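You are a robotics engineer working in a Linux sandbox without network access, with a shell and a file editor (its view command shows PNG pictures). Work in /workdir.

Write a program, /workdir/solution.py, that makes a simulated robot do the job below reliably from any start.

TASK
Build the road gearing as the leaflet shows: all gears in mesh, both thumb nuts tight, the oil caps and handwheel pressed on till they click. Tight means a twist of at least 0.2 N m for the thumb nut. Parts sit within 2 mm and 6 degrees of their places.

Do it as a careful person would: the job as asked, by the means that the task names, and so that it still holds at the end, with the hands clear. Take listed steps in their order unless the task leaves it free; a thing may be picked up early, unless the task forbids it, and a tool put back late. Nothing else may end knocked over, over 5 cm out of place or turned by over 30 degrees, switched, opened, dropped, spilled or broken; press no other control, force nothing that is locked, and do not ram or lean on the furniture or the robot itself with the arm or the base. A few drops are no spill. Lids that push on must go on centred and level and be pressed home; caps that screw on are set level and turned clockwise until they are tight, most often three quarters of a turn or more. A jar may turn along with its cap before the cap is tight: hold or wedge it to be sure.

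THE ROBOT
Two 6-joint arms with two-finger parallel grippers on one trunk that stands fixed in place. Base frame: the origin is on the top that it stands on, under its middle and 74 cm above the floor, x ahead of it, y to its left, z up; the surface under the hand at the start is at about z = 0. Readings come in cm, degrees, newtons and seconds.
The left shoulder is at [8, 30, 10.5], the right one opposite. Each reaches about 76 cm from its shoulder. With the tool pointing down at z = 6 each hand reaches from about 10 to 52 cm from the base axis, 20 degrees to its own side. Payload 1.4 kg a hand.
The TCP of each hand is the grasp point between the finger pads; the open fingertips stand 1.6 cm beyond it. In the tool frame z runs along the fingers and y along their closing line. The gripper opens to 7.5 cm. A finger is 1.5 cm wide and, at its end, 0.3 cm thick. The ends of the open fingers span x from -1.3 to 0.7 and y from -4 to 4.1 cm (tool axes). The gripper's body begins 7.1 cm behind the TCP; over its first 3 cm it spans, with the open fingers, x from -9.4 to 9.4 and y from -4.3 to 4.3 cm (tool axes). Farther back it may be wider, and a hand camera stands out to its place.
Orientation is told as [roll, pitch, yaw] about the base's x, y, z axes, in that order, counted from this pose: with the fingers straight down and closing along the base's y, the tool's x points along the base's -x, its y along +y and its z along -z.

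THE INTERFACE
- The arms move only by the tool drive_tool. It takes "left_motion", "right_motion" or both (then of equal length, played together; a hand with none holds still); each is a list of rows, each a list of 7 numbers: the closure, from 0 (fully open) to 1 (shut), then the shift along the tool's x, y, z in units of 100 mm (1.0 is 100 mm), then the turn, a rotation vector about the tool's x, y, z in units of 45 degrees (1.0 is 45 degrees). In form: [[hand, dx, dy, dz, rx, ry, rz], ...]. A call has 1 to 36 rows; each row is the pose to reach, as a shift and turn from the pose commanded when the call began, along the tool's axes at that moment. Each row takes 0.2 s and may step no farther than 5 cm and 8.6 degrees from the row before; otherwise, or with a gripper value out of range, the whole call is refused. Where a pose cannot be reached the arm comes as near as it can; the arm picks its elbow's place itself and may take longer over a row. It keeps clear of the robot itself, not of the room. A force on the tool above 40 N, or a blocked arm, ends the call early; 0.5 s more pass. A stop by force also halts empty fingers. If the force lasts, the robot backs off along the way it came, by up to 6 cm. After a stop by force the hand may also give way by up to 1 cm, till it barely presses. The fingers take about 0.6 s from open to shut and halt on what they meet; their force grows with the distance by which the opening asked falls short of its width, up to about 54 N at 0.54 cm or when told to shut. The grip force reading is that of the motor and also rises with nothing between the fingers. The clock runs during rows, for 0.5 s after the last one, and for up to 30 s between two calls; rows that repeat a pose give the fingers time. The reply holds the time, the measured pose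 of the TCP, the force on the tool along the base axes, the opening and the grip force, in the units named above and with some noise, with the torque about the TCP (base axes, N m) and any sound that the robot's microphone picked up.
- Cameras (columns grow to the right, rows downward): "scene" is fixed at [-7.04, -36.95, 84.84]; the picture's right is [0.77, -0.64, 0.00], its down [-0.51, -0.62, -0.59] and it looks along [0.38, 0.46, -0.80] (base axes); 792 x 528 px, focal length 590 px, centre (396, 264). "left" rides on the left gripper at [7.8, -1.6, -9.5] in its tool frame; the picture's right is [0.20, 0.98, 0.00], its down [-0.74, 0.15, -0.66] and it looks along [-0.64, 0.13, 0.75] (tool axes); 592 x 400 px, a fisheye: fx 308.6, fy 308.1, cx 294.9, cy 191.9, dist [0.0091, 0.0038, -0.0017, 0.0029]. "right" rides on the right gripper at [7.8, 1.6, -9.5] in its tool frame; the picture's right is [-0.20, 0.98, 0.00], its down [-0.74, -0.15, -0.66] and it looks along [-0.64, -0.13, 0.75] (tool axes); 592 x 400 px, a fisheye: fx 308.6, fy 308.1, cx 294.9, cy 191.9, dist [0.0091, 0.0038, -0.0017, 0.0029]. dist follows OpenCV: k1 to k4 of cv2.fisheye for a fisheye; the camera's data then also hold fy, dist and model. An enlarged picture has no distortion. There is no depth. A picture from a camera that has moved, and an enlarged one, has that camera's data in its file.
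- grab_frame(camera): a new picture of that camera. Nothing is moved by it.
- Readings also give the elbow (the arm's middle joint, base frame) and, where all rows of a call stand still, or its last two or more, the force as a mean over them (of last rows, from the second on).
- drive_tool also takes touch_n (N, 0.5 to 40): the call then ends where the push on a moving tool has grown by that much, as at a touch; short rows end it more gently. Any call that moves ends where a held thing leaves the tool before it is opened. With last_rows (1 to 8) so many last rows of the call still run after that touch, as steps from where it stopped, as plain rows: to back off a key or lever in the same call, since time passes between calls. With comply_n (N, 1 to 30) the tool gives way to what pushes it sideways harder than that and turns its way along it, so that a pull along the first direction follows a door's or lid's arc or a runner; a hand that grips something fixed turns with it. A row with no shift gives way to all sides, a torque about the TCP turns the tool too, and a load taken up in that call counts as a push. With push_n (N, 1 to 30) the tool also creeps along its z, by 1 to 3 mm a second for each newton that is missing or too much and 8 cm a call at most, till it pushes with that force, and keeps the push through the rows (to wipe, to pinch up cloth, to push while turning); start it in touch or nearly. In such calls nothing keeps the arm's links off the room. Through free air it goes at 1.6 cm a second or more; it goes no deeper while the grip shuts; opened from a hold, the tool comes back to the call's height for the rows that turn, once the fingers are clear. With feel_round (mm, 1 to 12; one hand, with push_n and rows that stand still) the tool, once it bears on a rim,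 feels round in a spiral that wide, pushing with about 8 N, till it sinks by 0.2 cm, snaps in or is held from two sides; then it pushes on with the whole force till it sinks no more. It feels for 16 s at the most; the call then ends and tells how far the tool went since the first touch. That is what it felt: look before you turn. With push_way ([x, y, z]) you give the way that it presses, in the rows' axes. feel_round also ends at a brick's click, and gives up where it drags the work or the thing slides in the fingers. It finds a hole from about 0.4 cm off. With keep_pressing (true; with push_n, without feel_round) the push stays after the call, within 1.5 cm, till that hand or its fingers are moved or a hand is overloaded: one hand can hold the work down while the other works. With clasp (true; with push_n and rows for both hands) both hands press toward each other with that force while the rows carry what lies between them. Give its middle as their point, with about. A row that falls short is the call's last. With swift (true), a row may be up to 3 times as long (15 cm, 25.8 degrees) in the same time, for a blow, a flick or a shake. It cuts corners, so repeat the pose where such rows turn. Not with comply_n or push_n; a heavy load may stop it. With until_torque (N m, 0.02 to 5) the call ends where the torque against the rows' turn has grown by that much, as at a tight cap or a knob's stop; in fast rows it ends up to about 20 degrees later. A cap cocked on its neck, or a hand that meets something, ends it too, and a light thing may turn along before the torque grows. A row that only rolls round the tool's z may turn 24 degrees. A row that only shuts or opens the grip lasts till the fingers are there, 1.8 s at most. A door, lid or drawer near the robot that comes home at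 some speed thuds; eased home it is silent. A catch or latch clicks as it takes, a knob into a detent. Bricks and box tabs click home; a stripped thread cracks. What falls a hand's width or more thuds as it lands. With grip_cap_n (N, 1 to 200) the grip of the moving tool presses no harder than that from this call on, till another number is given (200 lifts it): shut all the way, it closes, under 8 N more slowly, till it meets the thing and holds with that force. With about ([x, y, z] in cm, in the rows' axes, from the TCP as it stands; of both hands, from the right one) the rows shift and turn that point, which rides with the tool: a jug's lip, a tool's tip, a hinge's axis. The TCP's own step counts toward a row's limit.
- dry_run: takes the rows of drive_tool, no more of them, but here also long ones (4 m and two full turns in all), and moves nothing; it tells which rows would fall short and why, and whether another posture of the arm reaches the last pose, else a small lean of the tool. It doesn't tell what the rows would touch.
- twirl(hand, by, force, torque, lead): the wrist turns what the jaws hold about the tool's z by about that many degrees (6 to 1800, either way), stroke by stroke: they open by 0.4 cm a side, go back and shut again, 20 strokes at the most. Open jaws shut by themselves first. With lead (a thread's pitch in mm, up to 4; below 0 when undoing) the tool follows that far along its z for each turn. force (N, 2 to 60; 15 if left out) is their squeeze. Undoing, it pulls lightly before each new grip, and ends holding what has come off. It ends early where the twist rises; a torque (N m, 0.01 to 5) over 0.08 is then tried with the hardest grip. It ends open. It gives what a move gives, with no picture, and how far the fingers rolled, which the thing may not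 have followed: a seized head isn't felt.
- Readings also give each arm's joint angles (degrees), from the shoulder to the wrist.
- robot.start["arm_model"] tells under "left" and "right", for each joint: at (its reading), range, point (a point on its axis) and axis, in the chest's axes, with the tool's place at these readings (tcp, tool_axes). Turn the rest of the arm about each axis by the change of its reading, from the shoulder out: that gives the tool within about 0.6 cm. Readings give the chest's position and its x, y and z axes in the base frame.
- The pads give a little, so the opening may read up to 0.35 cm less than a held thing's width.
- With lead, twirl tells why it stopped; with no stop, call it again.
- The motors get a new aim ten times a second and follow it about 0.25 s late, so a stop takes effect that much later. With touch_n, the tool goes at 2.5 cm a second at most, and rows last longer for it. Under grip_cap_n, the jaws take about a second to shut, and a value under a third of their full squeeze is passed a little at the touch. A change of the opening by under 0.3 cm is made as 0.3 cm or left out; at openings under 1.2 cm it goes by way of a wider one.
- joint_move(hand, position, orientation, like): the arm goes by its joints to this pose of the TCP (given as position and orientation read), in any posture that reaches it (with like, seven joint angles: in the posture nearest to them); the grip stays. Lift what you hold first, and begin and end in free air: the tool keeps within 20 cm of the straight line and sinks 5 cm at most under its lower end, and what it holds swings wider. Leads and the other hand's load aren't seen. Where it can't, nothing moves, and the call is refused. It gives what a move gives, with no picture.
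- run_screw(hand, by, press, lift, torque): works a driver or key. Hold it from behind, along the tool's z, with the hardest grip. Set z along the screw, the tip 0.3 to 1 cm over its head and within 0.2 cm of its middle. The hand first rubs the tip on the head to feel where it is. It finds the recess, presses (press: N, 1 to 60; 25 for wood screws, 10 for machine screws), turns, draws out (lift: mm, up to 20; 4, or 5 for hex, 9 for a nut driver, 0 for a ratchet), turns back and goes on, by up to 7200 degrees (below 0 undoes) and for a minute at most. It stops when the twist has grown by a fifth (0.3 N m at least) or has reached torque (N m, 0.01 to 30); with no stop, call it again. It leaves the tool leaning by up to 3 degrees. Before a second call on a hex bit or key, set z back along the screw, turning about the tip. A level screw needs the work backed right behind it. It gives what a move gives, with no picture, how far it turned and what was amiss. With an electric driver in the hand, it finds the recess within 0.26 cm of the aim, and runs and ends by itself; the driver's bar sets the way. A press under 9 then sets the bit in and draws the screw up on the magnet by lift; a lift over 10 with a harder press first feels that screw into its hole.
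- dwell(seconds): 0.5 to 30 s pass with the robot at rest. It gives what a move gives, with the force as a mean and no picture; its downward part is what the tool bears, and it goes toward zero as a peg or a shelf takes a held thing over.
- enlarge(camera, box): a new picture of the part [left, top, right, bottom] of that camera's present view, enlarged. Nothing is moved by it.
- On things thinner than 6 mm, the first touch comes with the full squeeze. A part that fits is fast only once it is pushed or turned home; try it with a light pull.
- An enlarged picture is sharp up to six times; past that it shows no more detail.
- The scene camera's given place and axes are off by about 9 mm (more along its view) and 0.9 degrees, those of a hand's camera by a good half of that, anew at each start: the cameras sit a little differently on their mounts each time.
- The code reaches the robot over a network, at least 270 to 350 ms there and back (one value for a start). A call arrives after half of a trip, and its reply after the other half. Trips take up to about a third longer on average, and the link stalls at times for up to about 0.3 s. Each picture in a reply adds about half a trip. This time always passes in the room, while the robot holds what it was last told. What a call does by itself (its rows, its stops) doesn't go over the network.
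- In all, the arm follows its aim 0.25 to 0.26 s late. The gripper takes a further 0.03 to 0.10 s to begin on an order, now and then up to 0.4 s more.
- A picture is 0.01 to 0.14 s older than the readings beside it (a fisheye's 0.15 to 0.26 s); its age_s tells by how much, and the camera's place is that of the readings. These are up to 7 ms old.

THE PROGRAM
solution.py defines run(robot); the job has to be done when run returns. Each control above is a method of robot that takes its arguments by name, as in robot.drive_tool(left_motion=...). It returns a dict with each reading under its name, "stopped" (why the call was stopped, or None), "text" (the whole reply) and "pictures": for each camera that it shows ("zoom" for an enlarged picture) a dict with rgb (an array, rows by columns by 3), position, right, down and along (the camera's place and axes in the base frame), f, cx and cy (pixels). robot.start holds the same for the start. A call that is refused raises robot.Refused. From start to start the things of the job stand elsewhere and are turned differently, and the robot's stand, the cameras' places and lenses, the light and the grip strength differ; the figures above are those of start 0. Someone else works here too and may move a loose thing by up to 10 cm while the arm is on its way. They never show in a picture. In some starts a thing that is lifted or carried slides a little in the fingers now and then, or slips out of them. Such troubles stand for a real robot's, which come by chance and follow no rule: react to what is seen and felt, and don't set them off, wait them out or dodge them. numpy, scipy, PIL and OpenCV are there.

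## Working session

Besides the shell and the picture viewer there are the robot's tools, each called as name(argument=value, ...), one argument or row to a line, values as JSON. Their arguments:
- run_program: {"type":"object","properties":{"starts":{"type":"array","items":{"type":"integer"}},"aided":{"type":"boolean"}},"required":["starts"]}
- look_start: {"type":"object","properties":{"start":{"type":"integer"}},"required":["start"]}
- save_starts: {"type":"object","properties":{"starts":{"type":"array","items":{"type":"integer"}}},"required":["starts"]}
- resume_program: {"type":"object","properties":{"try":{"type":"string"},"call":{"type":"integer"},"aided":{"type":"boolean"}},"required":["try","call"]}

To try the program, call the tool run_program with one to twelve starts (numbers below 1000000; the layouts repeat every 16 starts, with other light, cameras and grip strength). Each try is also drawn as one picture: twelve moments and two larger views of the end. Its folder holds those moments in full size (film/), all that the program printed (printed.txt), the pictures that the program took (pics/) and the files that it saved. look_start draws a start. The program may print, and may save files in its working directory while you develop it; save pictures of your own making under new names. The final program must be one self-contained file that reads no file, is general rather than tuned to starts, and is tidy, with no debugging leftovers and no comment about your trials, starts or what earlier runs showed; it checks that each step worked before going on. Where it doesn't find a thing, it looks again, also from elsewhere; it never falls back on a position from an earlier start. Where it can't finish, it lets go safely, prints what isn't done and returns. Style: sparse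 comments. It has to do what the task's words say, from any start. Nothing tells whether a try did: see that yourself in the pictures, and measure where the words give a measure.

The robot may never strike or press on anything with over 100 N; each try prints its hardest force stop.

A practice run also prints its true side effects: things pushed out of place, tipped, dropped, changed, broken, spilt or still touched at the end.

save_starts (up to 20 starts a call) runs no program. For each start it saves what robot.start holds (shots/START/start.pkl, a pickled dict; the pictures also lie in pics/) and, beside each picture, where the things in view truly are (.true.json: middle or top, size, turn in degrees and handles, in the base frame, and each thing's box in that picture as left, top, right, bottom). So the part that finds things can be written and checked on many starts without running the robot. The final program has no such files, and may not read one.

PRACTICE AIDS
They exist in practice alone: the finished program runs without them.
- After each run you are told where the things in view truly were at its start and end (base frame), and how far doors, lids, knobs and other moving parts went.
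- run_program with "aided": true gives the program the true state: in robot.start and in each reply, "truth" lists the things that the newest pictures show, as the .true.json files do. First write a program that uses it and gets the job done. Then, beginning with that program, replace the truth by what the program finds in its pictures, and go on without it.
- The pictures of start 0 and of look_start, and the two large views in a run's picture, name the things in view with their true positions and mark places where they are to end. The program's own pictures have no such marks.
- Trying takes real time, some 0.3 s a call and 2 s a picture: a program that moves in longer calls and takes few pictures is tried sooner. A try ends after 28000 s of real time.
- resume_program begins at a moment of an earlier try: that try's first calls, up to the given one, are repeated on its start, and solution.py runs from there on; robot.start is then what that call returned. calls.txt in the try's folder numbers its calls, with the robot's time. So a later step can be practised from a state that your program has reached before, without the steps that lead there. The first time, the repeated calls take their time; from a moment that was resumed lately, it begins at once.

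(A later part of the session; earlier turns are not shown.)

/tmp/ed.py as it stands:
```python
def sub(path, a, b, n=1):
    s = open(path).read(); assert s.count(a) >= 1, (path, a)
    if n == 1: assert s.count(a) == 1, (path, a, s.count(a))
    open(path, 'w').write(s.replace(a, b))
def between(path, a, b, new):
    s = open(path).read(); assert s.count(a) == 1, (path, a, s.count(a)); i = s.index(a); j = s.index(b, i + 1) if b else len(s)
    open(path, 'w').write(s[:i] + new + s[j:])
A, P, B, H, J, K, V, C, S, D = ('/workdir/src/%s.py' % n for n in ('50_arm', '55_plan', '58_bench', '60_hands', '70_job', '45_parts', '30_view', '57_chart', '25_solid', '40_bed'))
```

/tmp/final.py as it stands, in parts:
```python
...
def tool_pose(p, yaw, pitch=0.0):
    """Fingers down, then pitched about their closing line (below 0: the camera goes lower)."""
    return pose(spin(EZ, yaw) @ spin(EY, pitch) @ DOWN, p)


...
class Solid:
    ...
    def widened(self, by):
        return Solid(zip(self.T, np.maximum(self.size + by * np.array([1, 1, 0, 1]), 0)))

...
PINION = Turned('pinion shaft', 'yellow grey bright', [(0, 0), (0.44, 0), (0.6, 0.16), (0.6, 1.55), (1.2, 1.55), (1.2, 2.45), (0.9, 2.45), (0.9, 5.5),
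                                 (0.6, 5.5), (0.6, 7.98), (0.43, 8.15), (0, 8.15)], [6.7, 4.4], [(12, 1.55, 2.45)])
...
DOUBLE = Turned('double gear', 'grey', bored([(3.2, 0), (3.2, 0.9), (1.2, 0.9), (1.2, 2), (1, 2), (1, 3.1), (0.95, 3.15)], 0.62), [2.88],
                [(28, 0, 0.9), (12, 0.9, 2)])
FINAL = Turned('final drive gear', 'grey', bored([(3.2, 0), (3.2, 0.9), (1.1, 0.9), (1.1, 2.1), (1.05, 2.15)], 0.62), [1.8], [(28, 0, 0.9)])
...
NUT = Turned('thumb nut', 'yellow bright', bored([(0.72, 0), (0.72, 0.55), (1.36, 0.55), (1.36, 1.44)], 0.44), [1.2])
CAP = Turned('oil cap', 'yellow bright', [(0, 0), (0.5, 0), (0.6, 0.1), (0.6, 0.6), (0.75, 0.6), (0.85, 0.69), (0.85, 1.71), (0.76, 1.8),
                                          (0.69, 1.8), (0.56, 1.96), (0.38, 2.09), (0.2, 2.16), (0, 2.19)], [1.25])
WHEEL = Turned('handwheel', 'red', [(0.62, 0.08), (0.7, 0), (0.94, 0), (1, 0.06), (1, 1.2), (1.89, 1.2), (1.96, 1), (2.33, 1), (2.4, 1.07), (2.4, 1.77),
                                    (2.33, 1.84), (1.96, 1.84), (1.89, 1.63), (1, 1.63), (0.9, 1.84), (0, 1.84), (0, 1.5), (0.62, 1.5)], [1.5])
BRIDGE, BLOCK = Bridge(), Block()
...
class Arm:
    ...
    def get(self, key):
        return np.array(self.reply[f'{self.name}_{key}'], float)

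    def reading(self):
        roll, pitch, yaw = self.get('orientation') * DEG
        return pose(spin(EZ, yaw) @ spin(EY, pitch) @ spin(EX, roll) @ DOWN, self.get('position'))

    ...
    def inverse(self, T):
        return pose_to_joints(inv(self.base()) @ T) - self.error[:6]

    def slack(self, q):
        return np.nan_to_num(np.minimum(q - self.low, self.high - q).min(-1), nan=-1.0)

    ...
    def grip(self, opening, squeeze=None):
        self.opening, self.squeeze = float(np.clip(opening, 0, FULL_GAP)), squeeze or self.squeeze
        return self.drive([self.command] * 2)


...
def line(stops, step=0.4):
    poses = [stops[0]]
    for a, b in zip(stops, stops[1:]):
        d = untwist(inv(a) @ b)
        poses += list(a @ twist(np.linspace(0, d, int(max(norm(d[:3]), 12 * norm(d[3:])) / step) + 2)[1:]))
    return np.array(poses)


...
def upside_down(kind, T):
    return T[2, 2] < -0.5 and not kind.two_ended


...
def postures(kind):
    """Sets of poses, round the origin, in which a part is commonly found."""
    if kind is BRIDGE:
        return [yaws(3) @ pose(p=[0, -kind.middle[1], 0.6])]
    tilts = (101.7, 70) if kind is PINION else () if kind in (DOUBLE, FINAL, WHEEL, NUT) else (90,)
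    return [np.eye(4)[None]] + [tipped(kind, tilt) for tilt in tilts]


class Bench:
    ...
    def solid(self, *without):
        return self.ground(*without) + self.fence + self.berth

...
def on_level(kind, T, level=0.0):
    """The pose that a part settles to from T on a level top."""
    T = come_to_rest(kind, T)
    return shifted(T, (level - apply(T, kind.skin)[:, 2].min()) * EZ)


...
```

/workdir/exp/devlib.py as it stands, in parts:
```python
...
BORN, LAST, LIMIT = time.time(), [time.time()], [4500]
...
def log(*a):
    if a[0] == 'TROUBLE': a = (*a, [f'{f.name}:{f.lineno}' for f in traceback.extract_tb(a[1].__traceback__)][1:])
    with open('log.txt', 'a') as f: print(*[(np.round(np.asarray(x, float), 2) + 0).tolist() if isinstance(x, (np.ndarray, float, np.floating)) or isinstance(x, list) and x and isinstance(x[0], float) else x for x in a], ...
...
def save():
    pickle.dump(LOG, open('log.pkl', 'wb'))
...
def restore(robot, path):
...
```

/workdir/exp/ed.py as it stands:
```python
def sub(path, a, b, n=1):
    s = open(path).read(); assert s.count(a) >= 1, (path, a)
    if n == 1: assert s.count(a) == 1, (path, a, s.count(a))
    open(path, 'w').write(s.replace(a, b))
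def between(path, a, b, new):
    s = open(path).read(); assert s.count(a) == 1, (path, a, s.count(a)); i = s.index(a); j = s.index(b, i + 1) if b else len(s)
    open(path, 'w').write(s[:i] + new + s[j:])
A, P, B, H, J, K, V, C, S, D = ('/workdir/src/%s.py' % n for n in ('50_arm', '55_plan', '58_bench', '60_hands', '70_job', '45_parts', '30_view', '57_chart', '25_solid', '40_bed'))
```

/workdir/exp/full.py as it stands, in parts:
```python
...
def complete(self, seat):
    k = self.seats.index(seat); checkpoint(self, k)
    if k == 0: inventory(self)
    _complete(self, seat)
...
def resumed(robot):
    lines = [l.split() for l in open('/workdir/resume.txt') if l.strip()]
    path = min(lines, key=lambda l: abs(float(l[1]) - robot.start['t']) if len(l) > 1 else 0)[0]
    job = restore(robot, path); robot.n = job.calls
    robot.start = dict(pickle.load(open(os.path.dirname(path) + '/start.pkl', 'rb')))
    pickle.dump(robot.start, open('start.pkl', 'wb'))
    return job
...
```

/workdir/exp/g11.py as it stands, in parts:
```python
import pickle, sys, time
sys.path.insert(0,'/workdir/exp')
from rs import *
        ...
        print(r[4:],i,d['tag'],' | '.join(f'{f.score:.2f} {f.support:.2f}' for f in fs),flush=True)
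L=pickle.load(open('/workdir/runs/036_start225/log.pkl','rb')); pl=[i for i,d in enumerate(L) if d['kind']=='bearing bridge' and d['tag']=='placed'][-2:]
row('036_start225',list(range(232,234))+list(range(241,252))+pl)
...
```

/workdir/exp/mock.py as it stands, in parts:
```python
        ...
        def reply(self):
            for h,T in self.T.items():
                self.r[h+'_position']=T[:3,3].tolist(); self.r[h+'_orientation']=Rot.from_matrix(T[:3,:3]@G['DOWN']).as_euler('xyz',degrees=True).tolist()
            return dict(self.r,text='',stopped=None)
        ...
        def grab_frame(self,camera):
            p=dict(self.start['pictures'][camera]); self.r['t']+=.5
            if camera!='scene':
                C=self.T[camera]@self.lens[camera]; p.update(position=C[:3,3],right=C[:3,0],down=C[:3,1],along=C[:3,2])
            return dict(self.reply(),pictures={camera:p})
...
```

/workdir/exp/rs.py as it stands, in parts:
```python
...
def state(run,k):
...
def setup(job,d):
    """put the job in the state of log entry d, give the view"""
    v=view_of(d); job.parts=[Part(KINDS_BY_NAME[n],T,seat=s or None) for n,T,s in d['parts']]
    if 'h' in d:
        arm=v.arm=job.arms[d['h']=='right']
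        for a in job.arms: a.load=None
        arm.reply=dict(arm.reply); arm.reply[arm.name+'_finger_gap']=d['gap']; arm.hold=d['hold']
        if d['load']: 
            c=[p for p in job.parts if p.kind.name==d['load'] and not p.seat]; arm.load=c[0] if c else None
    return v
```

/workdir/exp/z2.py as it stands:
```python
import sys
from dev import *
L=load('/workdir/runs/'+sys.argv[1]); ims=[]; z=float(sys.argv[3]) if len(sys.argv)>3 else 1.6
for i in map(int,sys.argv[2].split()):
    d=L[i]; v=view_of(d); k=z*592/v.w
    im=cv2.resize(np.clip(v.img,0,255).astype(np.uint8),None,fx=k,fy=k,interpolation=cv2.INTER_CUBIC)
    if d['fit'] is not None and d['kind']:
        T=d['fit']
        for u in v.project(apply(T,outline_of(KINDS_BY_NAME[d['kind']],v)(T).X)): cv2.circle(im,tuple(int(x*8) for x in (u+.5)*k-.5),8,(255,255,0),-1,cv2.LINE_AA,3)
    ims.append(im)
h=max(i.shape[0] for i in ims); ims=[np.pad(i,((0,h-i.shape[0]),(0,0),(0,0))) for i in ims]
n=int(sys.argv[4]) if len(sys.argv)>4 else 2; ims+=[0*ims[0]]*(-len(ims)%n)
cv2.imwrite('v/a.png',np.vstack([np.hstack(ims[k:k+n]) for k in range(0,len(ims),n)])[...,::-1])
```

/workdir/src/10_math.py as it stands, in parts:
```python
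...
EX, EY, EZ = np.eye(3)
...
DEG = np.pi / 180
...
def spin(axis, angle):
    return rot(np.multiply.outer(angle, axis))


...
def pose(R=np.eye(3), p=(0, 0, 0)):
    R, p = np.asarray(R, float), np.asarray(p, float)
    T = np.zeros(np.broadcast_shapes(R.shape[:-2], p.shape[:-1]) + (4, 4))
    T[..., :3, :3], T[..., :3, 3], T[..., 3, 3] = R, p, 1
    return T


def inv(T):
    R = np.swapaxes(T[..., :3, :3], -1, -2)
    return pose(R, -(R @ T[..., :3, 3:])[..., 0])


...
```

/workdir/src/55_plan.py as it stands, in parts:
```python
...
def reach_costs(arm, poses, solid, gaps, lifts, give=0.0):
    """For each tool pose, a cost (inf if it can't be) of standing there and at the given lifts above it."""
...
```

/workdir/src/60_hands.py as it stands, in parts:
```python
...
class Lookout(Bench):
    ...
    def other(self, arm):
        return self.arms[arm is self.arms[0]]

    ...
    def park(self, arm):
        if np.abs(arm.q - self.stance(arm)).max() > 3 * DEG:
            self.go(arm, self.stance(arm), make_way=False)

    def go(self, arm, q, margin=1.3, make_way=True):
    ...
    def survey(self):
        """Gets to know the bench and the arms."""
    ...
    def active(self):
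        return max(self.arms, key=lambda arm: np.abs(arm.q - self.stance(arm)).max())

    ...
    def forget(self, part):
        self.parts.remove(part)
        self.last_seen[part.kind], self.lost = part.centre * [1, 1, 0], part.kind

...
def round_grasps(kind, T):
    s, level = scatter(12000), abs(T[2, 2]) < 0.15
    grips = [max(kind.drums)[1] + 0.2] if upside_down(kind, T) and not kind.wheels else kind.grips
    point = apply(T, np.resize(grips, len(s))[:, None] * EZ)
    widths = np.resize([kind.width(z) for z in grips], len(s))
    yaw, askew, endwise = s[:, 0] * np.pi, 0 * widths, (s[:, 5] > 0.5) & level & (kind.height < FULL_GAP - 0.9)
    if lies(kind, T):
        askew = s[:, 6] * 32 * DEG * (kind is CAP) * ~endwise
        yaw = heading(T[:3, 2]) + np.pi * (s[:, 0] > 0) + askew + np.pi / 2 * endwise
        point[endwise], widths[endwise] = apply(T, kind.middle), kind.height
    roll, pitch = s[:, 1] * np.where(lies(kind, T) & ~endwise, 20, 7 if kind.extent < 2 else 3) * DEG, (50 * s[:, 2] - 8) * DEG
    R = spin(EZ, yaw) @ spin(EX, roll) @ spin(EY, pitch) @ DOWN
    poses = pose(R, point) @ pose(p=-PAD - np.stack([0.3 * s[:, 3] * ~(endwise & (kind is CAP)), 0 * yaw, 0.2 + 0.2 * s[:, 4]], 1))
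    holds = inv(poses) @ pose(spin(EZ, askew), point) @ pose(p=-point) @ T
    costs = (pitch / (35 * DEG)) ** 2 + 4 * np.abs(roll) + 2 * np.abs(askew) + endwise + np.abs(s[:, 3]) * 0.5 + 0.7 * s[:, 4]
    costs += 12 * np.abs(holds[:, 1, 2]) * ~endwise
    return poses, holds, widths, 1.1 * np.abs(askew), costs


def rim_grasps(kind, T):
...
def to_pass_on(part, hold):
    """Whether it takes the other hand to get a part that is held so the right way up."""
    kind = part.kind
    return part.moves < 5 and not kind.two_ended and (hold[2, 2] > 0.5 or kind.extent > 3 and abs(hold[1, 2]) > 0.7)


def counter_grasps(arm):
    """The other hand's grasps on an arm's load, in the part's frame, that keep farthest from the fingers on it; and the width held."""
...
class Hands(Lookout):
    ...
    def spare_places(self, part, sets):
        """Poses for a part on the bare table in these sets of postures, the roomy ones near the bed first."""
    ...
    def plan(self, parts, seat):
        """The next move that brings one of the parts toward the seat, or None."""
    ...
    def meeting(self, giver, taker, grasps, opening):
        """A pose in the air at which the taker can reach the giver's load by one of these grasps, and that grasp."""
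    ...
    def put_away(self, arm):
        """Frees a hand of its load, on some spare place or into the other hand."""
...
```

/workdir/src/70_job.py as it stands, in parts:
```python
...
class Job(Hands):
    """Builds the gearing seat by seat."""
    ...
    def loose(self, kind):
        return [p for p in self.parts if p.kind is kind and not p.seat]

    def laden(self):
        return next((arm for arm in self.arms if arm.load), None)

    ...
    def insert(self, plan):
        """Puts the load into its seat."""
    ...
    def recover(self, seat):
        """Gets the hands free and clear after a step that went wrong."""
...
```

```bash
cd /workdir; ./mk exp/full.py; cat > exp/g12.py <<'EOF'
import sys, time
sys.path.insert(0,'/workdir/exp')
from rs import *
def flipped(kind,xy,tilt=180,yaw=0.): return on_level(kind,pose(spin(EZ,yaw)@spin(EY,tilt*DEG),[*xy,5]))
for run,k,kind,T in (('036_start239',14,WHEEL,flipped(WHEEL,(14.7,-13.45))),('036_start239',12,NUT,flipped(NUT,(-10,10))),('036_start225',11,BRIDGE,flipped(BRIDGE,(7.4,0))),('036_start225',11,BRIDGE,flipped(BRIDGE,(-10,0),90)),
    ('036_start233',6,DOUBLE,flipped(DOUBLE,(-12,6))),('036_start233',6,DOUBLE,flipped(DOUBLE,(-12,6),141,2.)),('036_start233',8,FINAL,flipped(FINAL,(12,22))),('036_start233',15,CAP,flipped(CAP,(12,22))),('036_start233',0,PINION,flipped(PINION,(12,12)))):
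    job=state(run,k); seat=job.seats[k]; part=job.loose(kind)[0]; part.T=T; part.sure=True; t=time.time(); p=job.plan([part],seat)
    print(kind.name,'tilt',round(np.arccos(T[2,2])/DEG),round(time.time()-t,1), p and (p.arm.name, p.width, p.opening, round(p.cost,1), 'pick z',p.pick[:3,2].round(2).tolist(),p.goal is None),flush=True)
    if p and p.goal is None:
        a=p.arm; a.load,a.hold=part,p.hold; a.reply=dict(a.reply); a.reply[a.name+'_finger_gap']=p.width; t=time.time(); G,w=counter_grasps(a); t1=time.time()-t
        try: S,g=job.meeting(a,job.other(a),G,w+1.8); print('    grasps',len(G),round(t1,1),'at',S[:3,3].round(1),'axis',S[:3,2].round(2),(a.inverse(S@inv(a.hold))/DEG).round(),(job.other(a).inverse(S@g)/DEG).round(),round(time.time()-t,1))
        except Exception as e: print('    ',len(G),repr(e))
print((job.arms[0].low/DEG).round(),(job.arms[0].high/DEG).round())
EOF
timeout 500 ./py exp/g12.py; grep -A8 "scatter(" src/10_math.py | head -14
```

```text
RESCUE 0.0 handwheel opening 5.6 width 4.8
handwheel tilt 180 0.8 ('right', np.float64(4.8), np.float64(5.6), np.float64(2.6), 'pick z', [0.01, -0.03, -1.0], True)
    grasps 18 0.5 at [11.4  1.  22.4] axis [0.01 1.   0.04] [ 28.   5. 141. -60.  60. 102.] [-19.   2. 114.   4. -68. -37.] 0.8
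RESCUE 0.0 thumb nut opening 3.4 width 2.72
thumb nut tilt 180 1.4 ('left', np.float64(2.72), np.float64(3.4), np.float64(1.7), 'pick z', [-0.0, 0.02, -1.0], True)
    grasps 19 0.5 at [14.3 -8.4 20.4] axis [-0.21 -0.98  0.06] [-28.  36.  90. -38. -75.  37.] [  4.   1. 134. -24.  63. -98.] 0.8
RESCUE 0.15 bearing bridge opening 3.0 width 2.4
bearing bridge tilt 180 1.2 ('left', np.float64(2.4), np.float64(3.0), np.float64(3.7), 'pick z', [-0.05, -0.0, -1.0], True)
    grasps 9 0.0 at [ 12.8 -11.8  15.9] axis [ 0.1  -0.99 -0.11] [-23.  20. 127. -46. -61. 105.] [ 23.  -6. 155. -61.  64.  61.] 0.3
RESCUE 0.0 bearing bridge opening 2.0 width 0.8
bearing bridge tilt 90 0.6 ('right', np.float64(0.8), np.float64(2.0), np.float64(0.2), 'pick z', [0.0, 0.01, -1.0], True)
    grasps 5 0.0 at [  3.7 -21.8  14.5] axis [0.17 0.92 0.34] [ 58. -28. 134.  44. -21. 110.] [-42.  28.  82.  22. -55.  22.] 0.4
RESCUE 0.3 double gear opening 2.2 width 0.9
double gear tilt 180 0.6 ('left', np.float64(0.9), np.float64(2.2), np.float64(12.6), 'pick z', [-0.05, -0.87, -0.49], True)
    grasps 21 0.5 at [15.5  1.9 16.2] axis [ 0.23 -0.95  0.21] [ -61.    9.   96.   47.   35. -110.] [ 17.  24.  96.  25.  65. -70.] 0.7
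RESCUE 0.0 double gear opening 2.0 width 0.9
double gear tilt 141 0.4 ('left', np.float64(0.9), np.float64(2.0), np.float64(1.9), 'pick z', [0.21, -0.64, -0.74], True)
    grasps 24 0.5 at [13.5 -4.4 11.6] axis [-0.02 -0.55  0.83] [-31.   5. 118.   1. -32.  55.] [ 20.  13.  92.  58.  24. -85.] 0.8
RESCUE 0.0 final drive gear opening 2.4 width 0.9
final drive gear tilt 180 0.4 ('left', np.float64(0.9), np.float64(2.4), np.float64(9.5), 'pick z', [0.39, -0.81, -0.43], True)
    grasps 16 0.5 at [ 3.8 -3.4 14.6] axis [ 0.05 -0.7   0.72] [ -71.  -19.  131.   14.   15. -101.] [ 18.  -0. 119.  47.  53. -86.] 0.7
RESCUE 0.0 oil cap opening 2.4 width 1.7
oil cap tilt 141 0.9 ('left', np.float64(1.7), np.float64(2.4), np.float64(-0.2), 'pick z', [0.09, 0.02, -1.0], True)
     0 Trouble('the hands cannot meet')
RESCUE 0.0 pinion shaft opening 2.4 width 1.8
pinion shaft tilt 180 1.3 ('left', np.float64(1.8), np.float64(2.4), np.float64(1.9), 'pick z', [-0.18, -0.56, -0.81], False)
[-173.  -88.   22.  -88.  -88. -118.] [148. 118. 175.  88.  88. 118.]
```

```bash
cd /workdir && ./py - <<'EOF'
from ed import *
sub(H,'''    return part.moves < 5 and not kind.two_ended and (hold''','''    return part.moves < 5 and not kind.two_ended and kind is not CAP and (hold''')
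sub(H,'''    costs += 12 * np.abs(holds[:, 1, 2]) * ~endwise
''','''    costs += 12 * np.abs(holds[:, 1, 2]) * ~endwise
    if kind is CAP and upside_down(kind, T):
        costs += 25 * np.arccos(-holds[:, 2, 2].clip(-1, 1)) + 20 * np.abs(roll)
''')
sub('/workdir/exp/full.py','''    path = min(lines, key=lambda l: abs(float(l[1]) - robot.start['t']) if len(l) > 1 else 0)[0]
    job = restore(robot, path); robot.n = job.calls
''','''    line = min(lines, key=lambda l: abs(float(l[1]) - robot.start['t']) if len(l) > 1 else 0); path = line[0]
    job = restore(robot, path); robot.n = job.calls
    if len(line) > 2:
        for a in job.arms: a.reply = robot.start; a.command = a.reading(); a.opening = a.gap; a.fix = np.eye(4)
        p = job.loose(next(s for s in job.seats if not s.done).kind)[0]; p.T = pose(p=[float(line[2]), float(line[3]), 0]); job.forget(p)
''')
EOF
cat > exp/g13.py <<'EOF'


# upside-down drop practice
class Got(BaseException): pass
def truth_of(job, kind):
    t = job.robot.grab_frame(camera='scene').get('truth') or []; y0 = min((9.4, 4.4, -.6), key=lambda y: abs(y + job.arms[0].station[1, 3]))
    return [(np.round(np.add(x['centre'], [-25.5, -y0 - .05, 0]), 1).tolist(), x.get('tilt')) for x in t if x['name'] == kind.name]
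def insert(self, plan): raise Got
Job.insert = insert
def drop(job, rng, seat):
    arm = job.laden(); part = arm.load
    places = [T for T in job.spare_places(part, postures(part.kind)[:1])][:40]
    for _ in range(6000):
        P = places[rng.integers(len(places))][:3, 3]
        T = tool_pose(P + rng.uniform(7, 17) * EZ, rng.uniform(-np.pi, np.pi), rng.choice([-1, 1]) * rng.uniform(118, 140) * DEG)
        if arm.slack(arm.inverse(T)) > .1 and reach_costs(arm, T[None], job.solid().widened(1), np.array([7.0]), (0.0,))[0] < np.inf: break
    job.go(arm, arm.inverse(T)); log('DROP', part.kind.name, T[:3, 3], np.arccos((T @ arm.hold)[2, 2]) / DEG)
    arm.load = None; arm.grip(7.5); arm.load = part; job.recover(seat); log('   TRUTH', truth_of(job, part.kind))
def build(self):
    if self.cells is None: self.survey()
    rng = np.random.default_rng(int(abs(self.robot.start['left_position'][0]) * 1000) + 1); LIMIT[0] = 3000
    for k in CASES:
        seat = self.seats[k]; others = self.loose(seat.kind)[1:]
        for again in (0, 1):
            for p in others: p.seat = seat
            try: self.complete(seat)
            except Got: log('GOT', seat.kind.name, again, 't', self.robot.t)
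            except Trouble: log('GAVE UP', traceback.format_exc()); break
            save()
            if not again: drop(self, rng, seat)
            else: self.put_away(self.laden()); self.park(self.active()); log('   TRUTH', truth_of(self, seat.kind))
Job.build = build
CASES = [14, 12, 6, 8]
EOF
./mk exp/full.py; printf "/workdir/runs/036_start239/state_14.pkl 1622 14.7 -13.5\n/workdir/runs/036_start225/state_11.pkl 812 7.3 0\n" > resume.txt; cat > exp/stop.py <<'EOF'


class Enough(BaseException): pass
def build(self):
    try: self.complete(next(s for s in self.seats if not s.done))
    except Trouble: log('GAVE UP', traceback.format_exc())
    for a in self.arms: self.park(a)
Job.build = build; LIMIT[0] = 1500
EOF
./mk exp/full.py exp/stop.py
```

```text
(no output)
```

resume_program(
  try="036_start225",
  call=429,
)

```text
start 225: the program ran to its end; ended at 1026 s after 82 calls; force stops 0; side effects: none; picture: runs/037_start225/film.png
truly, at the start (base frame, cm): stub axle middle [34.5, -11.8, 3.7], turned -90.0 degrees; stub axle middle [34.5, -16.0, 3.7], turned -90.0 degrees; stub axle middle [34.5, -20.2, 3.7], turned -90.0 degrees; pinion shaft middle [9.2, -17.7, 4.1], turned 61.0 degrees; short spacer middle [10.3, 16.6, 0.5], turned 14.0 degrees; tall spacer middle [34.5, 46.7, 1.0], turned 71.0 degrees; double gear middle [30.4, 31.7, 1.6], turned -109.0 degrees; double gear middle [17.6, 33.1, 1.6], turned 12.0 degrees; final drive gear middle [42.7, 26.0, 1.1], turned -103.0 degrees; bearing bridge middle [39.9, 6.4, 1.5], turned -108.0 degrees; pillar middle [28.5, -12.5, 4.6], turned -90.0 degrees; pillar middle [28.5, -19.5, 4.6], turned -90.0 degrees; thumb nut middle [43.1, 7.0, 0.7], turned -92.0 degrees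; thumb nut middle [39.4, -27.6, 0.7], turned 155.0 degrees; oil cap middle [24.7, -29.8, 0.9], turned -40.0 degrees; oil cap middle [30.9, -28.5, 0.9], turned -169.0 degrees
truly, at the end (base frame, cm): stub axle middle [25.5, 2.3, 5.3], turned 147.0 degrees; stub axle middle [25.5, 7.4, 5.3], turned -33.0 degrees; stub axle middle [25.5, 12.6, 5.3], turned 162.0 degrees; pinion shaft middle [25.5, 17.7, 6.2], turned -133.0 degrees; double gear middle [25.5, 12.6, 5.2], turned 173.0 degrees; double gear middle [25.5, 7.5, 6.2], turned 158.0 degrees; final drive gear middle [25.5, 2.4, 6.7], turned -132.0 degrees; bearing bridge middle [25.5, 9.4, 8.5], turned -90.0 degrees; pillar middle [25.5, 22.0, 5.2], turned -30.0 degrees; pillar middle [25.5, -3.2, 5.2], turned 61.0 degrees; thumb nut middle [43.1, 7.0, 0.7], turned -92.0 degrees; thumb nut middle [39.4, -27.6, 0.7], turned 155.0 degrees; oil cap middle [24.7, -29.8, 0.9], turned -40.0 degrees; oil cap middle [30.9, -28.5, 0.9], turned -169.0 degrees; oil cap middle [50.3, -20.6, 0.9], turned 179.0 degrees; handwheel middle [40.8, -17.5, 2.9], turned -86.0 degrees
```

```bash
cd /workdir && ./lt 037_start225 11 70 150; ids=$(grep -E "#[0-9]+ spot" runs/037_start225/log.txt | tr -dc '0-9\n' | xargs); ./py exp/z2.py 037_start225 "$ids" 1.0
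```

```text
CHECKPOINT 11 call 411 t 0 real 501
EXAMINE bearing bridge [7.15, 0.08, 0.5] found 1.43 [7.22, -0.25, 1.08] tilt 180.0 True
RESCUE 0.3 bearing bridge opening 2.8 width 2.4
RELAY bearing bridge 0.0 left cost 3.22 from [7.22, -0.25, 1.08] to None slant [2.68] t 830.9
   #13 look
  look [0.65] [0.02, 0.11, -0.23]
  descent [0.01, -0.03, 0.1] F [-0.2, 0.1, 0.3]
  gap 2.42 of 2.4 force 51.1 [-1.4, -0.3, -3.8]
   #14 hold
  hold 0.58 foot [0.02, 0.02, -0.01] turn [0.15, 0.59, -0.02]
PASS bearing bridge left at [15.84, -14.38, 20.22] axis [-0.15, -0.99, 0.04] grasps 7 t 877.1
   #15 spot
  spot 0.43 [-0.08, -0.18, -0.09, -1.64, -6.49, 0.09]
  near [0.04, -0.01, -4.02]
   #16 spot
  spot 0.5 [0.06, 0.01, 0.06, -0.14, 0.45, -0.18]
  near [0.05, -0.04, -2.19]
   #17 spot
  spot 0.5 [0.01, 0.09, 0.01, -0.02, 0.23, 0.04]
  near [-0.02, 0.02, -0.03]
   #18 spot
  spot 0.45 [0.04, 0.09, 0.01, 0.15, 0.04, 0.07]
  near [0.03, -0.04, 0.06]
  gap 2.38 of 2.4 2.42
   #19 hold
  hold 0.48 foot [0.01, 0.01, -0.01] turn [0.0, 0.06, 0.13]
   #20 hold
  hold 0.54 foot [-0.06, -0.03, 0.07] turn [0.28, -0.32, -0.11]
  lower [0.07, 0.12, -0.09] F [0.3, -0.1, -2.5] M [-0.05, -0.01, -0.03]
   #21 look
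  look [0.64] [0.26, -0.14, 0.09]
MOUNT bearing bridge 0.0 left cost 3.98 from [11.3, 0.33, 1.64] to [0.0, 0.0, 7.8] slant [6.08, 6.0] t 945.7
   #22 look
  look [0.61] [-0.33, -0.03, -0.46]
  descent [0.01, 0.05, 0.03] F [0.1, -0.1, 0.7]
  gap 2.38 of 2.4 force 50.4 [-0.4, -0.2, 1.8]
   #24 hold
  hold 0.46 foot [-0.1, 0.02, 0.07] turn [0.0, -1.42, 0.36]
  at [[0.04, 0.0, -0.18], [-0.04, 0.0, -0.22]]
  stopped: row 12 (left hand): the force on the tool changed by as much as was asked [-0.6, 2.0, -1.2]
  lower [-0.01, 0.14, 0.34] F [-0.6, 2.0, -1.2] M [-0.31, -0.04, -0.04]
   #27 placed
  placed [0.01, -0.1, -0.3] tilt 1.24 0.54
CHECKPOINT end call 493 t 1026.3 real 718
END NOT DONE t 1026.3 calls 493
```

View /workdir/v/a.png

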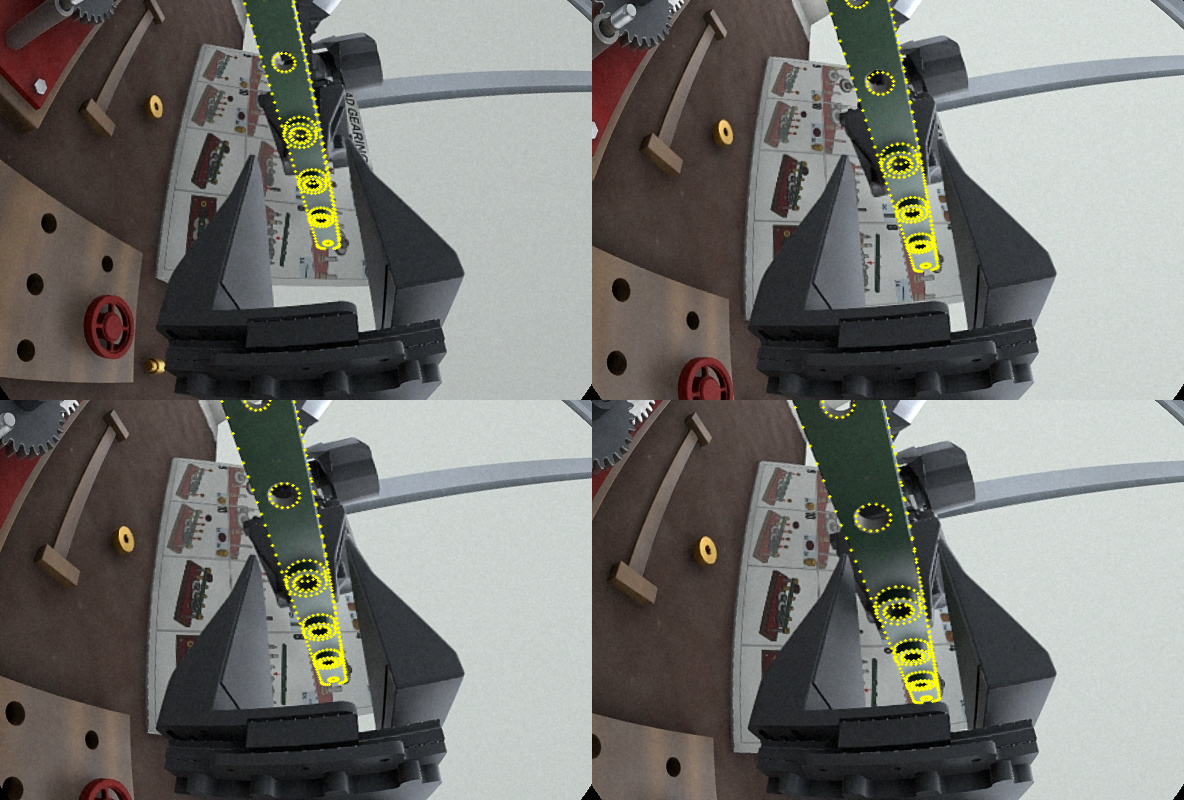

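```bash
cd /workdir && cp -r src bak/src_l; ./mk exp/full.py exp/g13.py
```

```text
(no output)
```

run_program(
  starts=[2,4,5,15],
  aided=true,
)

```text
start 2: the program ran to its end; ended at 177 s after 79 calls; force stops 0; side effects: gears hand is still touched; picture: runs/038_start2/film.png
truly, at the start (base frame, cm): stub axle middle [34.5, -11.8, 3.7], turned -90.0 degrees; stub axle middle [34.5, -16.0, 3.7], turned -90.0 degrees; stub axle middle [34.5, -20.2, 3.7], turned -90.0 degrees; pinion shaft middle [24.5, -27.8, 4.1], turned -153.0 degrees; short spacer middle [43.7, 9.4, 0.5], turned -33.0 degrees; tall spacer middle [44.9, 21.2, 1.0], turned 1.0 degrees; double gear middle [20.4, 38.0, 1.6], turned 101.0 degrees; double gear middle [30.7, 48.0, 1.6], turned 86.0 degrees; final drive gear middle [33.0, 32.1, 1.1], turned -102.0 degrees; bearing bridge middle [36.5, 9.4, 1.9], turned -90.0 degrees; pillar middle [28.5, -12.5, 4.6], turned -90.0 degrees; pillar middle [28.5, -19.5, 4.6], turned -90.0 degrees; thumb nut middle [13.1, 7.4, 0.7], turned -59.0 degrees; thumb nut middle [4.4, 8.0, 0.7], turned 102.0 degrees; oil cap middle [34.4, -28.8, 0.9], turned 65.0 degrees; oil cap middle [49.6, -14.2, 0.9], turned 4.0 degrees
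truly, at the end (base frame, cm): stub axle middle [34.5, -11.8, 3.7], turned -90.0 degrees; stub axle middle [34.5, -16.0, 3.7], turned -90.0 degrees; stub axle middle [34.5, -20.2, 3.7], turned -90.0 degrees; pinion shaft middle [24.5, -27.8, 4.1], turned -153.0 degrees; short spacer middle [43.7, 9.4, 0.5], turned -33.0 degrees; tall spacer middle [44.9, 21.2, 1.0], turned 1.0 degrees; double gear middle [20.4, 38.0, 1.6], turned 101.0 degrees; double gear middle [30.7, 48.0, 1.6], turned 86.0 degrees; final drive gear middle [33.0, 32.1, 1.1], turned -102.0 degrees; bearing bridge middle [36.5, 9.4, 1.9], turned -90.0 degrees; pillar middle [28.5, -12.5, 4.6], turned -90.0 degrees; pillar middle [28.5, -19.5, 4.6], turned -90.0 degrees; thumb nut middle [13.1, 7.4, 0.7], turned -59.0 degrees; thumb nut middle [4.4, 8.0, 0.7], turned 102.0 degrees; oil cap middle [34.4, -28.8, 0.9], turned 65.0 degrees; oil cap middle [49.6, -14.2, 0.9], turned 4.0 degrees

start 4: the program ran to its end; ended at 162 s after 74 calls; force stops 0; side effects: gears hand is still touched; picture: runs/038_start4/film.png
truly, at the start (base frame, cm): stub axle middle [34.5, -21.8, 3.7], turned -90.0 degrees; stub axle middle [34.5, -26.0, 3.7], turned -90.0 degrees; stub axle middle [34.5, -30.2, 3.7], turned -90.0 degrees; pinion shaft middle [48.5, -37.0, 4.1], turned 177.0 degrees; short spacer middle [42.1, 11.5, 0.5], turned 158.0 degrees; tall spacer middle [23.6, -18.5, 1.0], turned -4.0 degrees; double gear middle [11.8, 16.5, 1.6], turned 51.0 degrees; double gear middle [33.7, 22.7, 1.6], turned 109.0 degrees; final drive gear middle [44.4, 19.5, 1.1], turned -100.0 degrees; bearing bridge middle [36.5, -0.6, 1.9], turned -90.0 degrees; pillar middle [28.5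, -22.5, 4.6], turned -90.0 degrees; pillar middle [28.5, -29.5, 4.6], turned -90.0 degrees; thumb nut middle [13.2, -1.5, 0.7], turned -68.0 degrees; thumb nut middle [15.1, -22.1, 0.7], turned -16.0 degrees; oil cap middle [34.0, -17.1, 0.9], turned 3.0 degrees; oil cap middle [13.3, -29.6, 0.9], turned -10.0 degrees
truly, at the end (base frame, cm): stub axle middle [34.5, -21.8, 3.7], turned -90.0 degrees; stub axle middle [34.5, -26.0, 3.7], turned -90.0 degrees; stub axle middle [34.5, -30.2, 3.7], turned -90.0 degrees; pinion shaft middle [48.5, -37.0, 4.1], turned 177.0 degrees; short spacer middle [42.1, 11.5, 0.5], turned 158.0 degrees; tall spacer middle [23.6, -18.5, 1.0], turned -4.0 degrees; double gear middle [11.8, 16.5, 1.6], turned 51.0 degrees; double gear middle [33.7, 22.7, 1.6], turned 109.0 degrees; final drive gear middle [44.4, 19.5, 1.1], turned -100.0 degrees; bearing bridge middle [36.5, -0.6, 1.9], turned -90.0 degrees; pillar middle [28.5, -22.5, 4.6], turned -90.0 degrees; pillar middle [28.5, -29.5, 4.6], turned -90.0 degrees; thumb nut middle [13.2, -1.5, 0.7], turned -68.0 degrees; thumb nut middle [15.1, -22.1, 0.7], turned -16.0 degrees; oil cap middle [34.0, -17.1, 0.9], turned 3.0 degrees; oil cap middle [13.3, -29.6, 0.9], turned -10.0 degrees

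start 5: the program ran to its end; ended at 436 s after 209 calls; force stops 0; side effects: gears hand is still touched; picture: runs/038_start5/film.png
truly, at the start (base frame, cm): stub axle middle [34.5, -16.8, 3.7], turned -90.0 degrees; stub axle middle [34.5, -21.0, 3.7], turned -90.0 degrees; stub axle middle [34.5, -25.2, 3.7], turned -90.0 degrees; pinion shaft middle [22.7, -32.9, 4.1], turned 169.0 degrees; short spacer middle [44.9, -8.4, 0.5], turned 18.0 degrees; tall spacer middle [21.9, 25.6, 1.0], turned 52.0 degrees; double gear middle [30.5, 29.3, 1.6], turned 104.0 degrees; double gear middle [43.9, 14.5, 1.6], turned -77.0 degrees; final drive gear middle [46.3, 31.9, 1.1], turned 24.0 degrees; bearing bridge middle [36.5, 4.4, 1.9], turned -90.0 degrees; pillar middle [28.5, -17.5, 4.6], turned -90.0 degrees; pillar middle [28.5, -24.5, 4.6], turned -90.0 degrees; thumb nut middle [43.4, -39.2, 0.7], turned 67.0 degrees; thumb nut middle [5.3, -10.5, 0.7], turned 90.0 degrees; oil cap middle [18.4, 11.1, 0.9], turned -3.0 degrees; oil cap middle [15.8, -13.0, 0.9], turned 92.0 degrees
truly, at the end (base frame, cm): stub axle middle [34.5, -16.8, 3.7], turned -90.0 degrees; stub axle middle [34.5, -21.0, 3.7], turned -90.0 degrees; stub axle middle [34.4, -25.2, 3.7], turned -87.0 degrees; pinion shaft middle [15.1, -31.4, 1.4], turned -63.0 degrees; short spacer middle [42.3, -9.5, 0.5], turned 0.0 degrees; tall spacer middle [21.9, 25.6, 1.0], turned 52.0 degrees; double gear middle [30.5, 29.3, 1.6], turned 104.0 degrees; double gear middle [43.8, 14.4, 1.6], turned -79.0 degrees; final drive gear middle [46.3, 31.9, 1.1], turned 24.0 degrees; bearing bridge middle [36.5, 4.4, 1.9], turned -90.0 degrees; pillar middle [28.5, -17.5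, 4.6], turned -90.0 degrees; pillar middle [28.5, -24.5, 4.6], turned -90.0 degrees; thumb nut middle [5.3, -10.5, 0.7], turned 90.0 degrees; oil cap middle [18.4, 11.1, 0.9], turned -3.0 degrees; oil cap middle [37.7, -32.5, 0.9], turned -18.0 degrees; handwheel middle [39.6, -20.5, 5.7], turned -83.0 degrees

start 15: the program ran to its end; ended at 253 s after 120 calls; force stops 0; side effects: gears hand is still touched; picture: runs/038_start15/film.png
truly, at the start (base frame, cm): stub axle middle [34.5, -21.8, 3.7], turned -90.0 degrees; stub axle middle [34.5, -26.0, 3.7], turned -90.0 degrees; stub axle middle [34.5, -30.2, 3.7], turned -90.0 degrees; pinion shaft middle [30.6, -19.8, 3.0], turned -44.0 degrees; short spacer middle [42.4, 17.5, 0.5], turned 134.0 degrees; tall spacer middle [43.8, 2.7, 1.0], turned -146.0 degrees; double gear middle [2.5, 10.9, 1.6], turned 85.0 degrees; double gear middle [32.7, 24.5, 1.6], turned 157.0 degrees; final drive gear middle [43.5, 32.9, 1.1], turned 3.0 degrees; bearing bridge middle [33.6, 1.9, 1.4], turned 96.0 degrees; pillar middle [28.5, -22.5, 4.6], turned -90.0 degrees; pillar middle [28.5, -29.5, 4.6], turned -90.0 degrees; thumb nut middle [44.6, -12.1, 0.7], turned 76.0 degrees; thumb nut middle [4.3, -15.9, 0.7], turned 92.0 degrees; oil cap middle [16.3, -6.1, 0.9], turned 63.0 degrees; oil cap middle [13.9, -9.7, 0.9], turned -167.0 degrees
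truly, at the end (base frame, cm): stub axle middle [34.5, -21.8, 3.7], turned -90.0 degrees; stub axle middle [34.5, -26.0, 3.7], turned -90.0 degrees; stub axle middle [34.5, -30.2, 3.7], turned -90.0 degrees; pinion shaft middle [30.6, -19.8, 3.0], turned -44.0 degrees; short spacer middle [42.4, 17.5, 0.5], turned 134.0 degrees; tall spacer middle [43.8, 2.7, 1.0], turned -146.0 degrees; double gear middle [2.5, 10.9, 1.6], turned 85.0 degrees; final drive gear middle [43.5, 32.9, 1.1], turned 3.0 degrees; bearing bridge middle [33.6, 1.9, 1.4], turned 96.0 degrees; pillar middle [28.5, -22.5, 4.6], turned -90.0 degrees; pillar middle [28.5, -29.5, 4.6], turned -90.0 degrees; thumb nut middle [44.6, -12.1, 0.7], turned 76.0 degrees; thumb nut middle [4.3, -15.9, 0.7], turned 92.0 degrees; oil cap middle [16.3, -6.1, 0.9], turned 63.0 degrees; oil cap middle [13.9, -9.7, 0.9], turned -167.0 degrees; oil cap middle [28.5, -33.4, 0.9], turned -93.0 degrees
```

```bash
cd /workdir; cat exp/g13.py; for s in 2 4 5 15; do echo == $s; tail -n 12 runs/038_start$s/log.txt | cut -c1-220; done
```

```text
# upside-down drop practice
class Got(BaseException): pass
def truth_of(job, kind):
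    t = job.robot.grab_frame(camera='scene').get('truth') or []; y0 = min((9.4, 4.4, -.6), key=lambda y: abs(y + job.arms[0].station[1, 3]))
    return [(np.round(np.add(x['centre'], [-25.5, -y0 - .05, 0]), 1).tolist(), x.get('tilt')) for x in t if x['name'] == kind.name]
def insert(self, plan): raise Got
Job.insert = insert
def drop(job, rng, seat):
    arm = job.laden(); part = arm.load
    places = [T for T in job.spare_places(part, postures(part.kind)[:1])][:40]
    for _ in range(6000):
        P = places[rng.integers(len(places))][:3, 3]
        T = tool_pose(P + rng.uniform(7, 17) * EZ, rng.uniform(-np.pi, np.pi), rng.choice([-1, 1]) * rng.uniform(118, 140) * DEG)
        if arm.slack(arm.inverse(T)) > .1 and reach_costs(arm, T[None], job.solid().widened(1), np.array([7.0]), (0.0,))[0] < np.inf: break
    job.go(arm, arm.inverse(T)); log('DROP', part.kind.name, T[:3, 3], np.arccos((T @ arm.hold)[2, 2]) / DEG)
    arm.load = None; arm.grip(7.5); arm.load = part; job.recover(seat); log('   TRUTH', truth_of(job, part.kind))
def build(self):
    if self.cells is None: self.survey()
    rng = np.random.default_rng(int(abs(self.robot.start['left_position'][0]) * 1000) + 1); LIMIT[0] = 3000
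    for k in CASES:
        seat = self.seats[k]; others = self.loose(seat.kind)[1:]
        for again in (0, 1):
            for p in others: p.seat = seat
            try: self.complete(seat)
            except Got: log('GOT', seat.kind.name, again, 't', self.robot.t)
            except Trouble: log('GAVE UP', traceback.format_exc()); break
            save()
            if not again: drop(self, rng, seat)
            else: self.put_away(self.laden()); self.park(self.active()); log('   TRUTH', truth_of(self, seat.kind))
Job.build = build
CASES = [14, 12, 6, 8]
== 2
    job.build(); checkpoint(job, 'end')
    ~~~~~~~~~^^
  File "solution.py", line 3101, in build
    if not again: drop(self, rng, seat)
                  ~~~~^^^^^^^^^^^^^^^^^
  File "solution.py", line 3088, in drop
    job.go(arm, arm.inverse(T)); log('DROP', part.kind.name, T[:3, 3], np.arccos((T @ arm.hold)[2, 2]) / DEG)
    ~~~~~~^^^^^^^^^^^^^^^^^^^^^
  File "solution.py", line 1827, in go
    raise Trouble(f'there is no clear way for the {arm.name} arm')
<run_path>.Trouble: there is no clear way for the right arm

== 4
    job.build(); checkpoint(job, 'end')
    ~~~~~~~~~^^
  File "solution.py", line 3101, in build
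    if not again: drop(self, rng, seat)
                  ~~~~^^^^^^^^^^^^^^^^^
  File "solution.py", line 3088, in drop
    job.go(arm, arm.inverse(T)); log('DROP', part.kind.name, T[:3, 3], np.arccos((T @ arm.hold)[2, 2]) / DEG)
    ~~~~~~^^^^^^^^^^^^^^^^^^^^^
  File "solution.py", line 1827, in go
    raise Trouble(f'there is no clear way for the {arm.name} arm')
<run_path>.Trouble: there is no clear way for the right arm

== 5
    job.build(); checkpoint(job, 'end')
    ~~~~~~~~~^^
  File "solution.py", line 3101, in build
    if not again: drop(self, rng, seat)
                  ~~~~^^^^^^^^^^^^^^^^^
  File "solution.py", line 3088, in drop
    job.go(arm, arm.inverse(T)); log('DROP', part.kind.name, T[:3, 3], np.arccos((T @ arm.hold)[2, 2]) / DEG)
    ~~~~~~^^^^^^^^^^^^^^^^^^^^^
  File "solution.py", line 1827, in go
    raise Trouble(f'there is no clear way for the {arm.name} arm')
<run_path>.Trouble: there is no clear way for the right arm

== 15
    if not again: drop(self, rng, seat)
                  ~~~~^^^^^^^^^^^^^^^^^
  File "solution.py", line 3088, in drop
    job.go(arm, arm.inverse(T)); log('DROP', part.kind.name, T[:3, 3], np.arccos((T @ arm.hold)[2, 2]) / DEG)
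    ~~~~~~^^^^^^^^^^^^^^^^^^^^^
  File "solution.py", line 1828, in go
    arm.travel(stops, 3.0 if arm.load else 4.0)
    ~~~~~~~~~~^^^^^^^^^^^^^^^^^^^^^^^^^^^^^^^^^
  File "solution.py", line 971, in travel
    raise Trouble(f'the {self.name} arm was stopped: {stopped}')
<run_path>.Trouble: the right arm was stopped: out of reach
```

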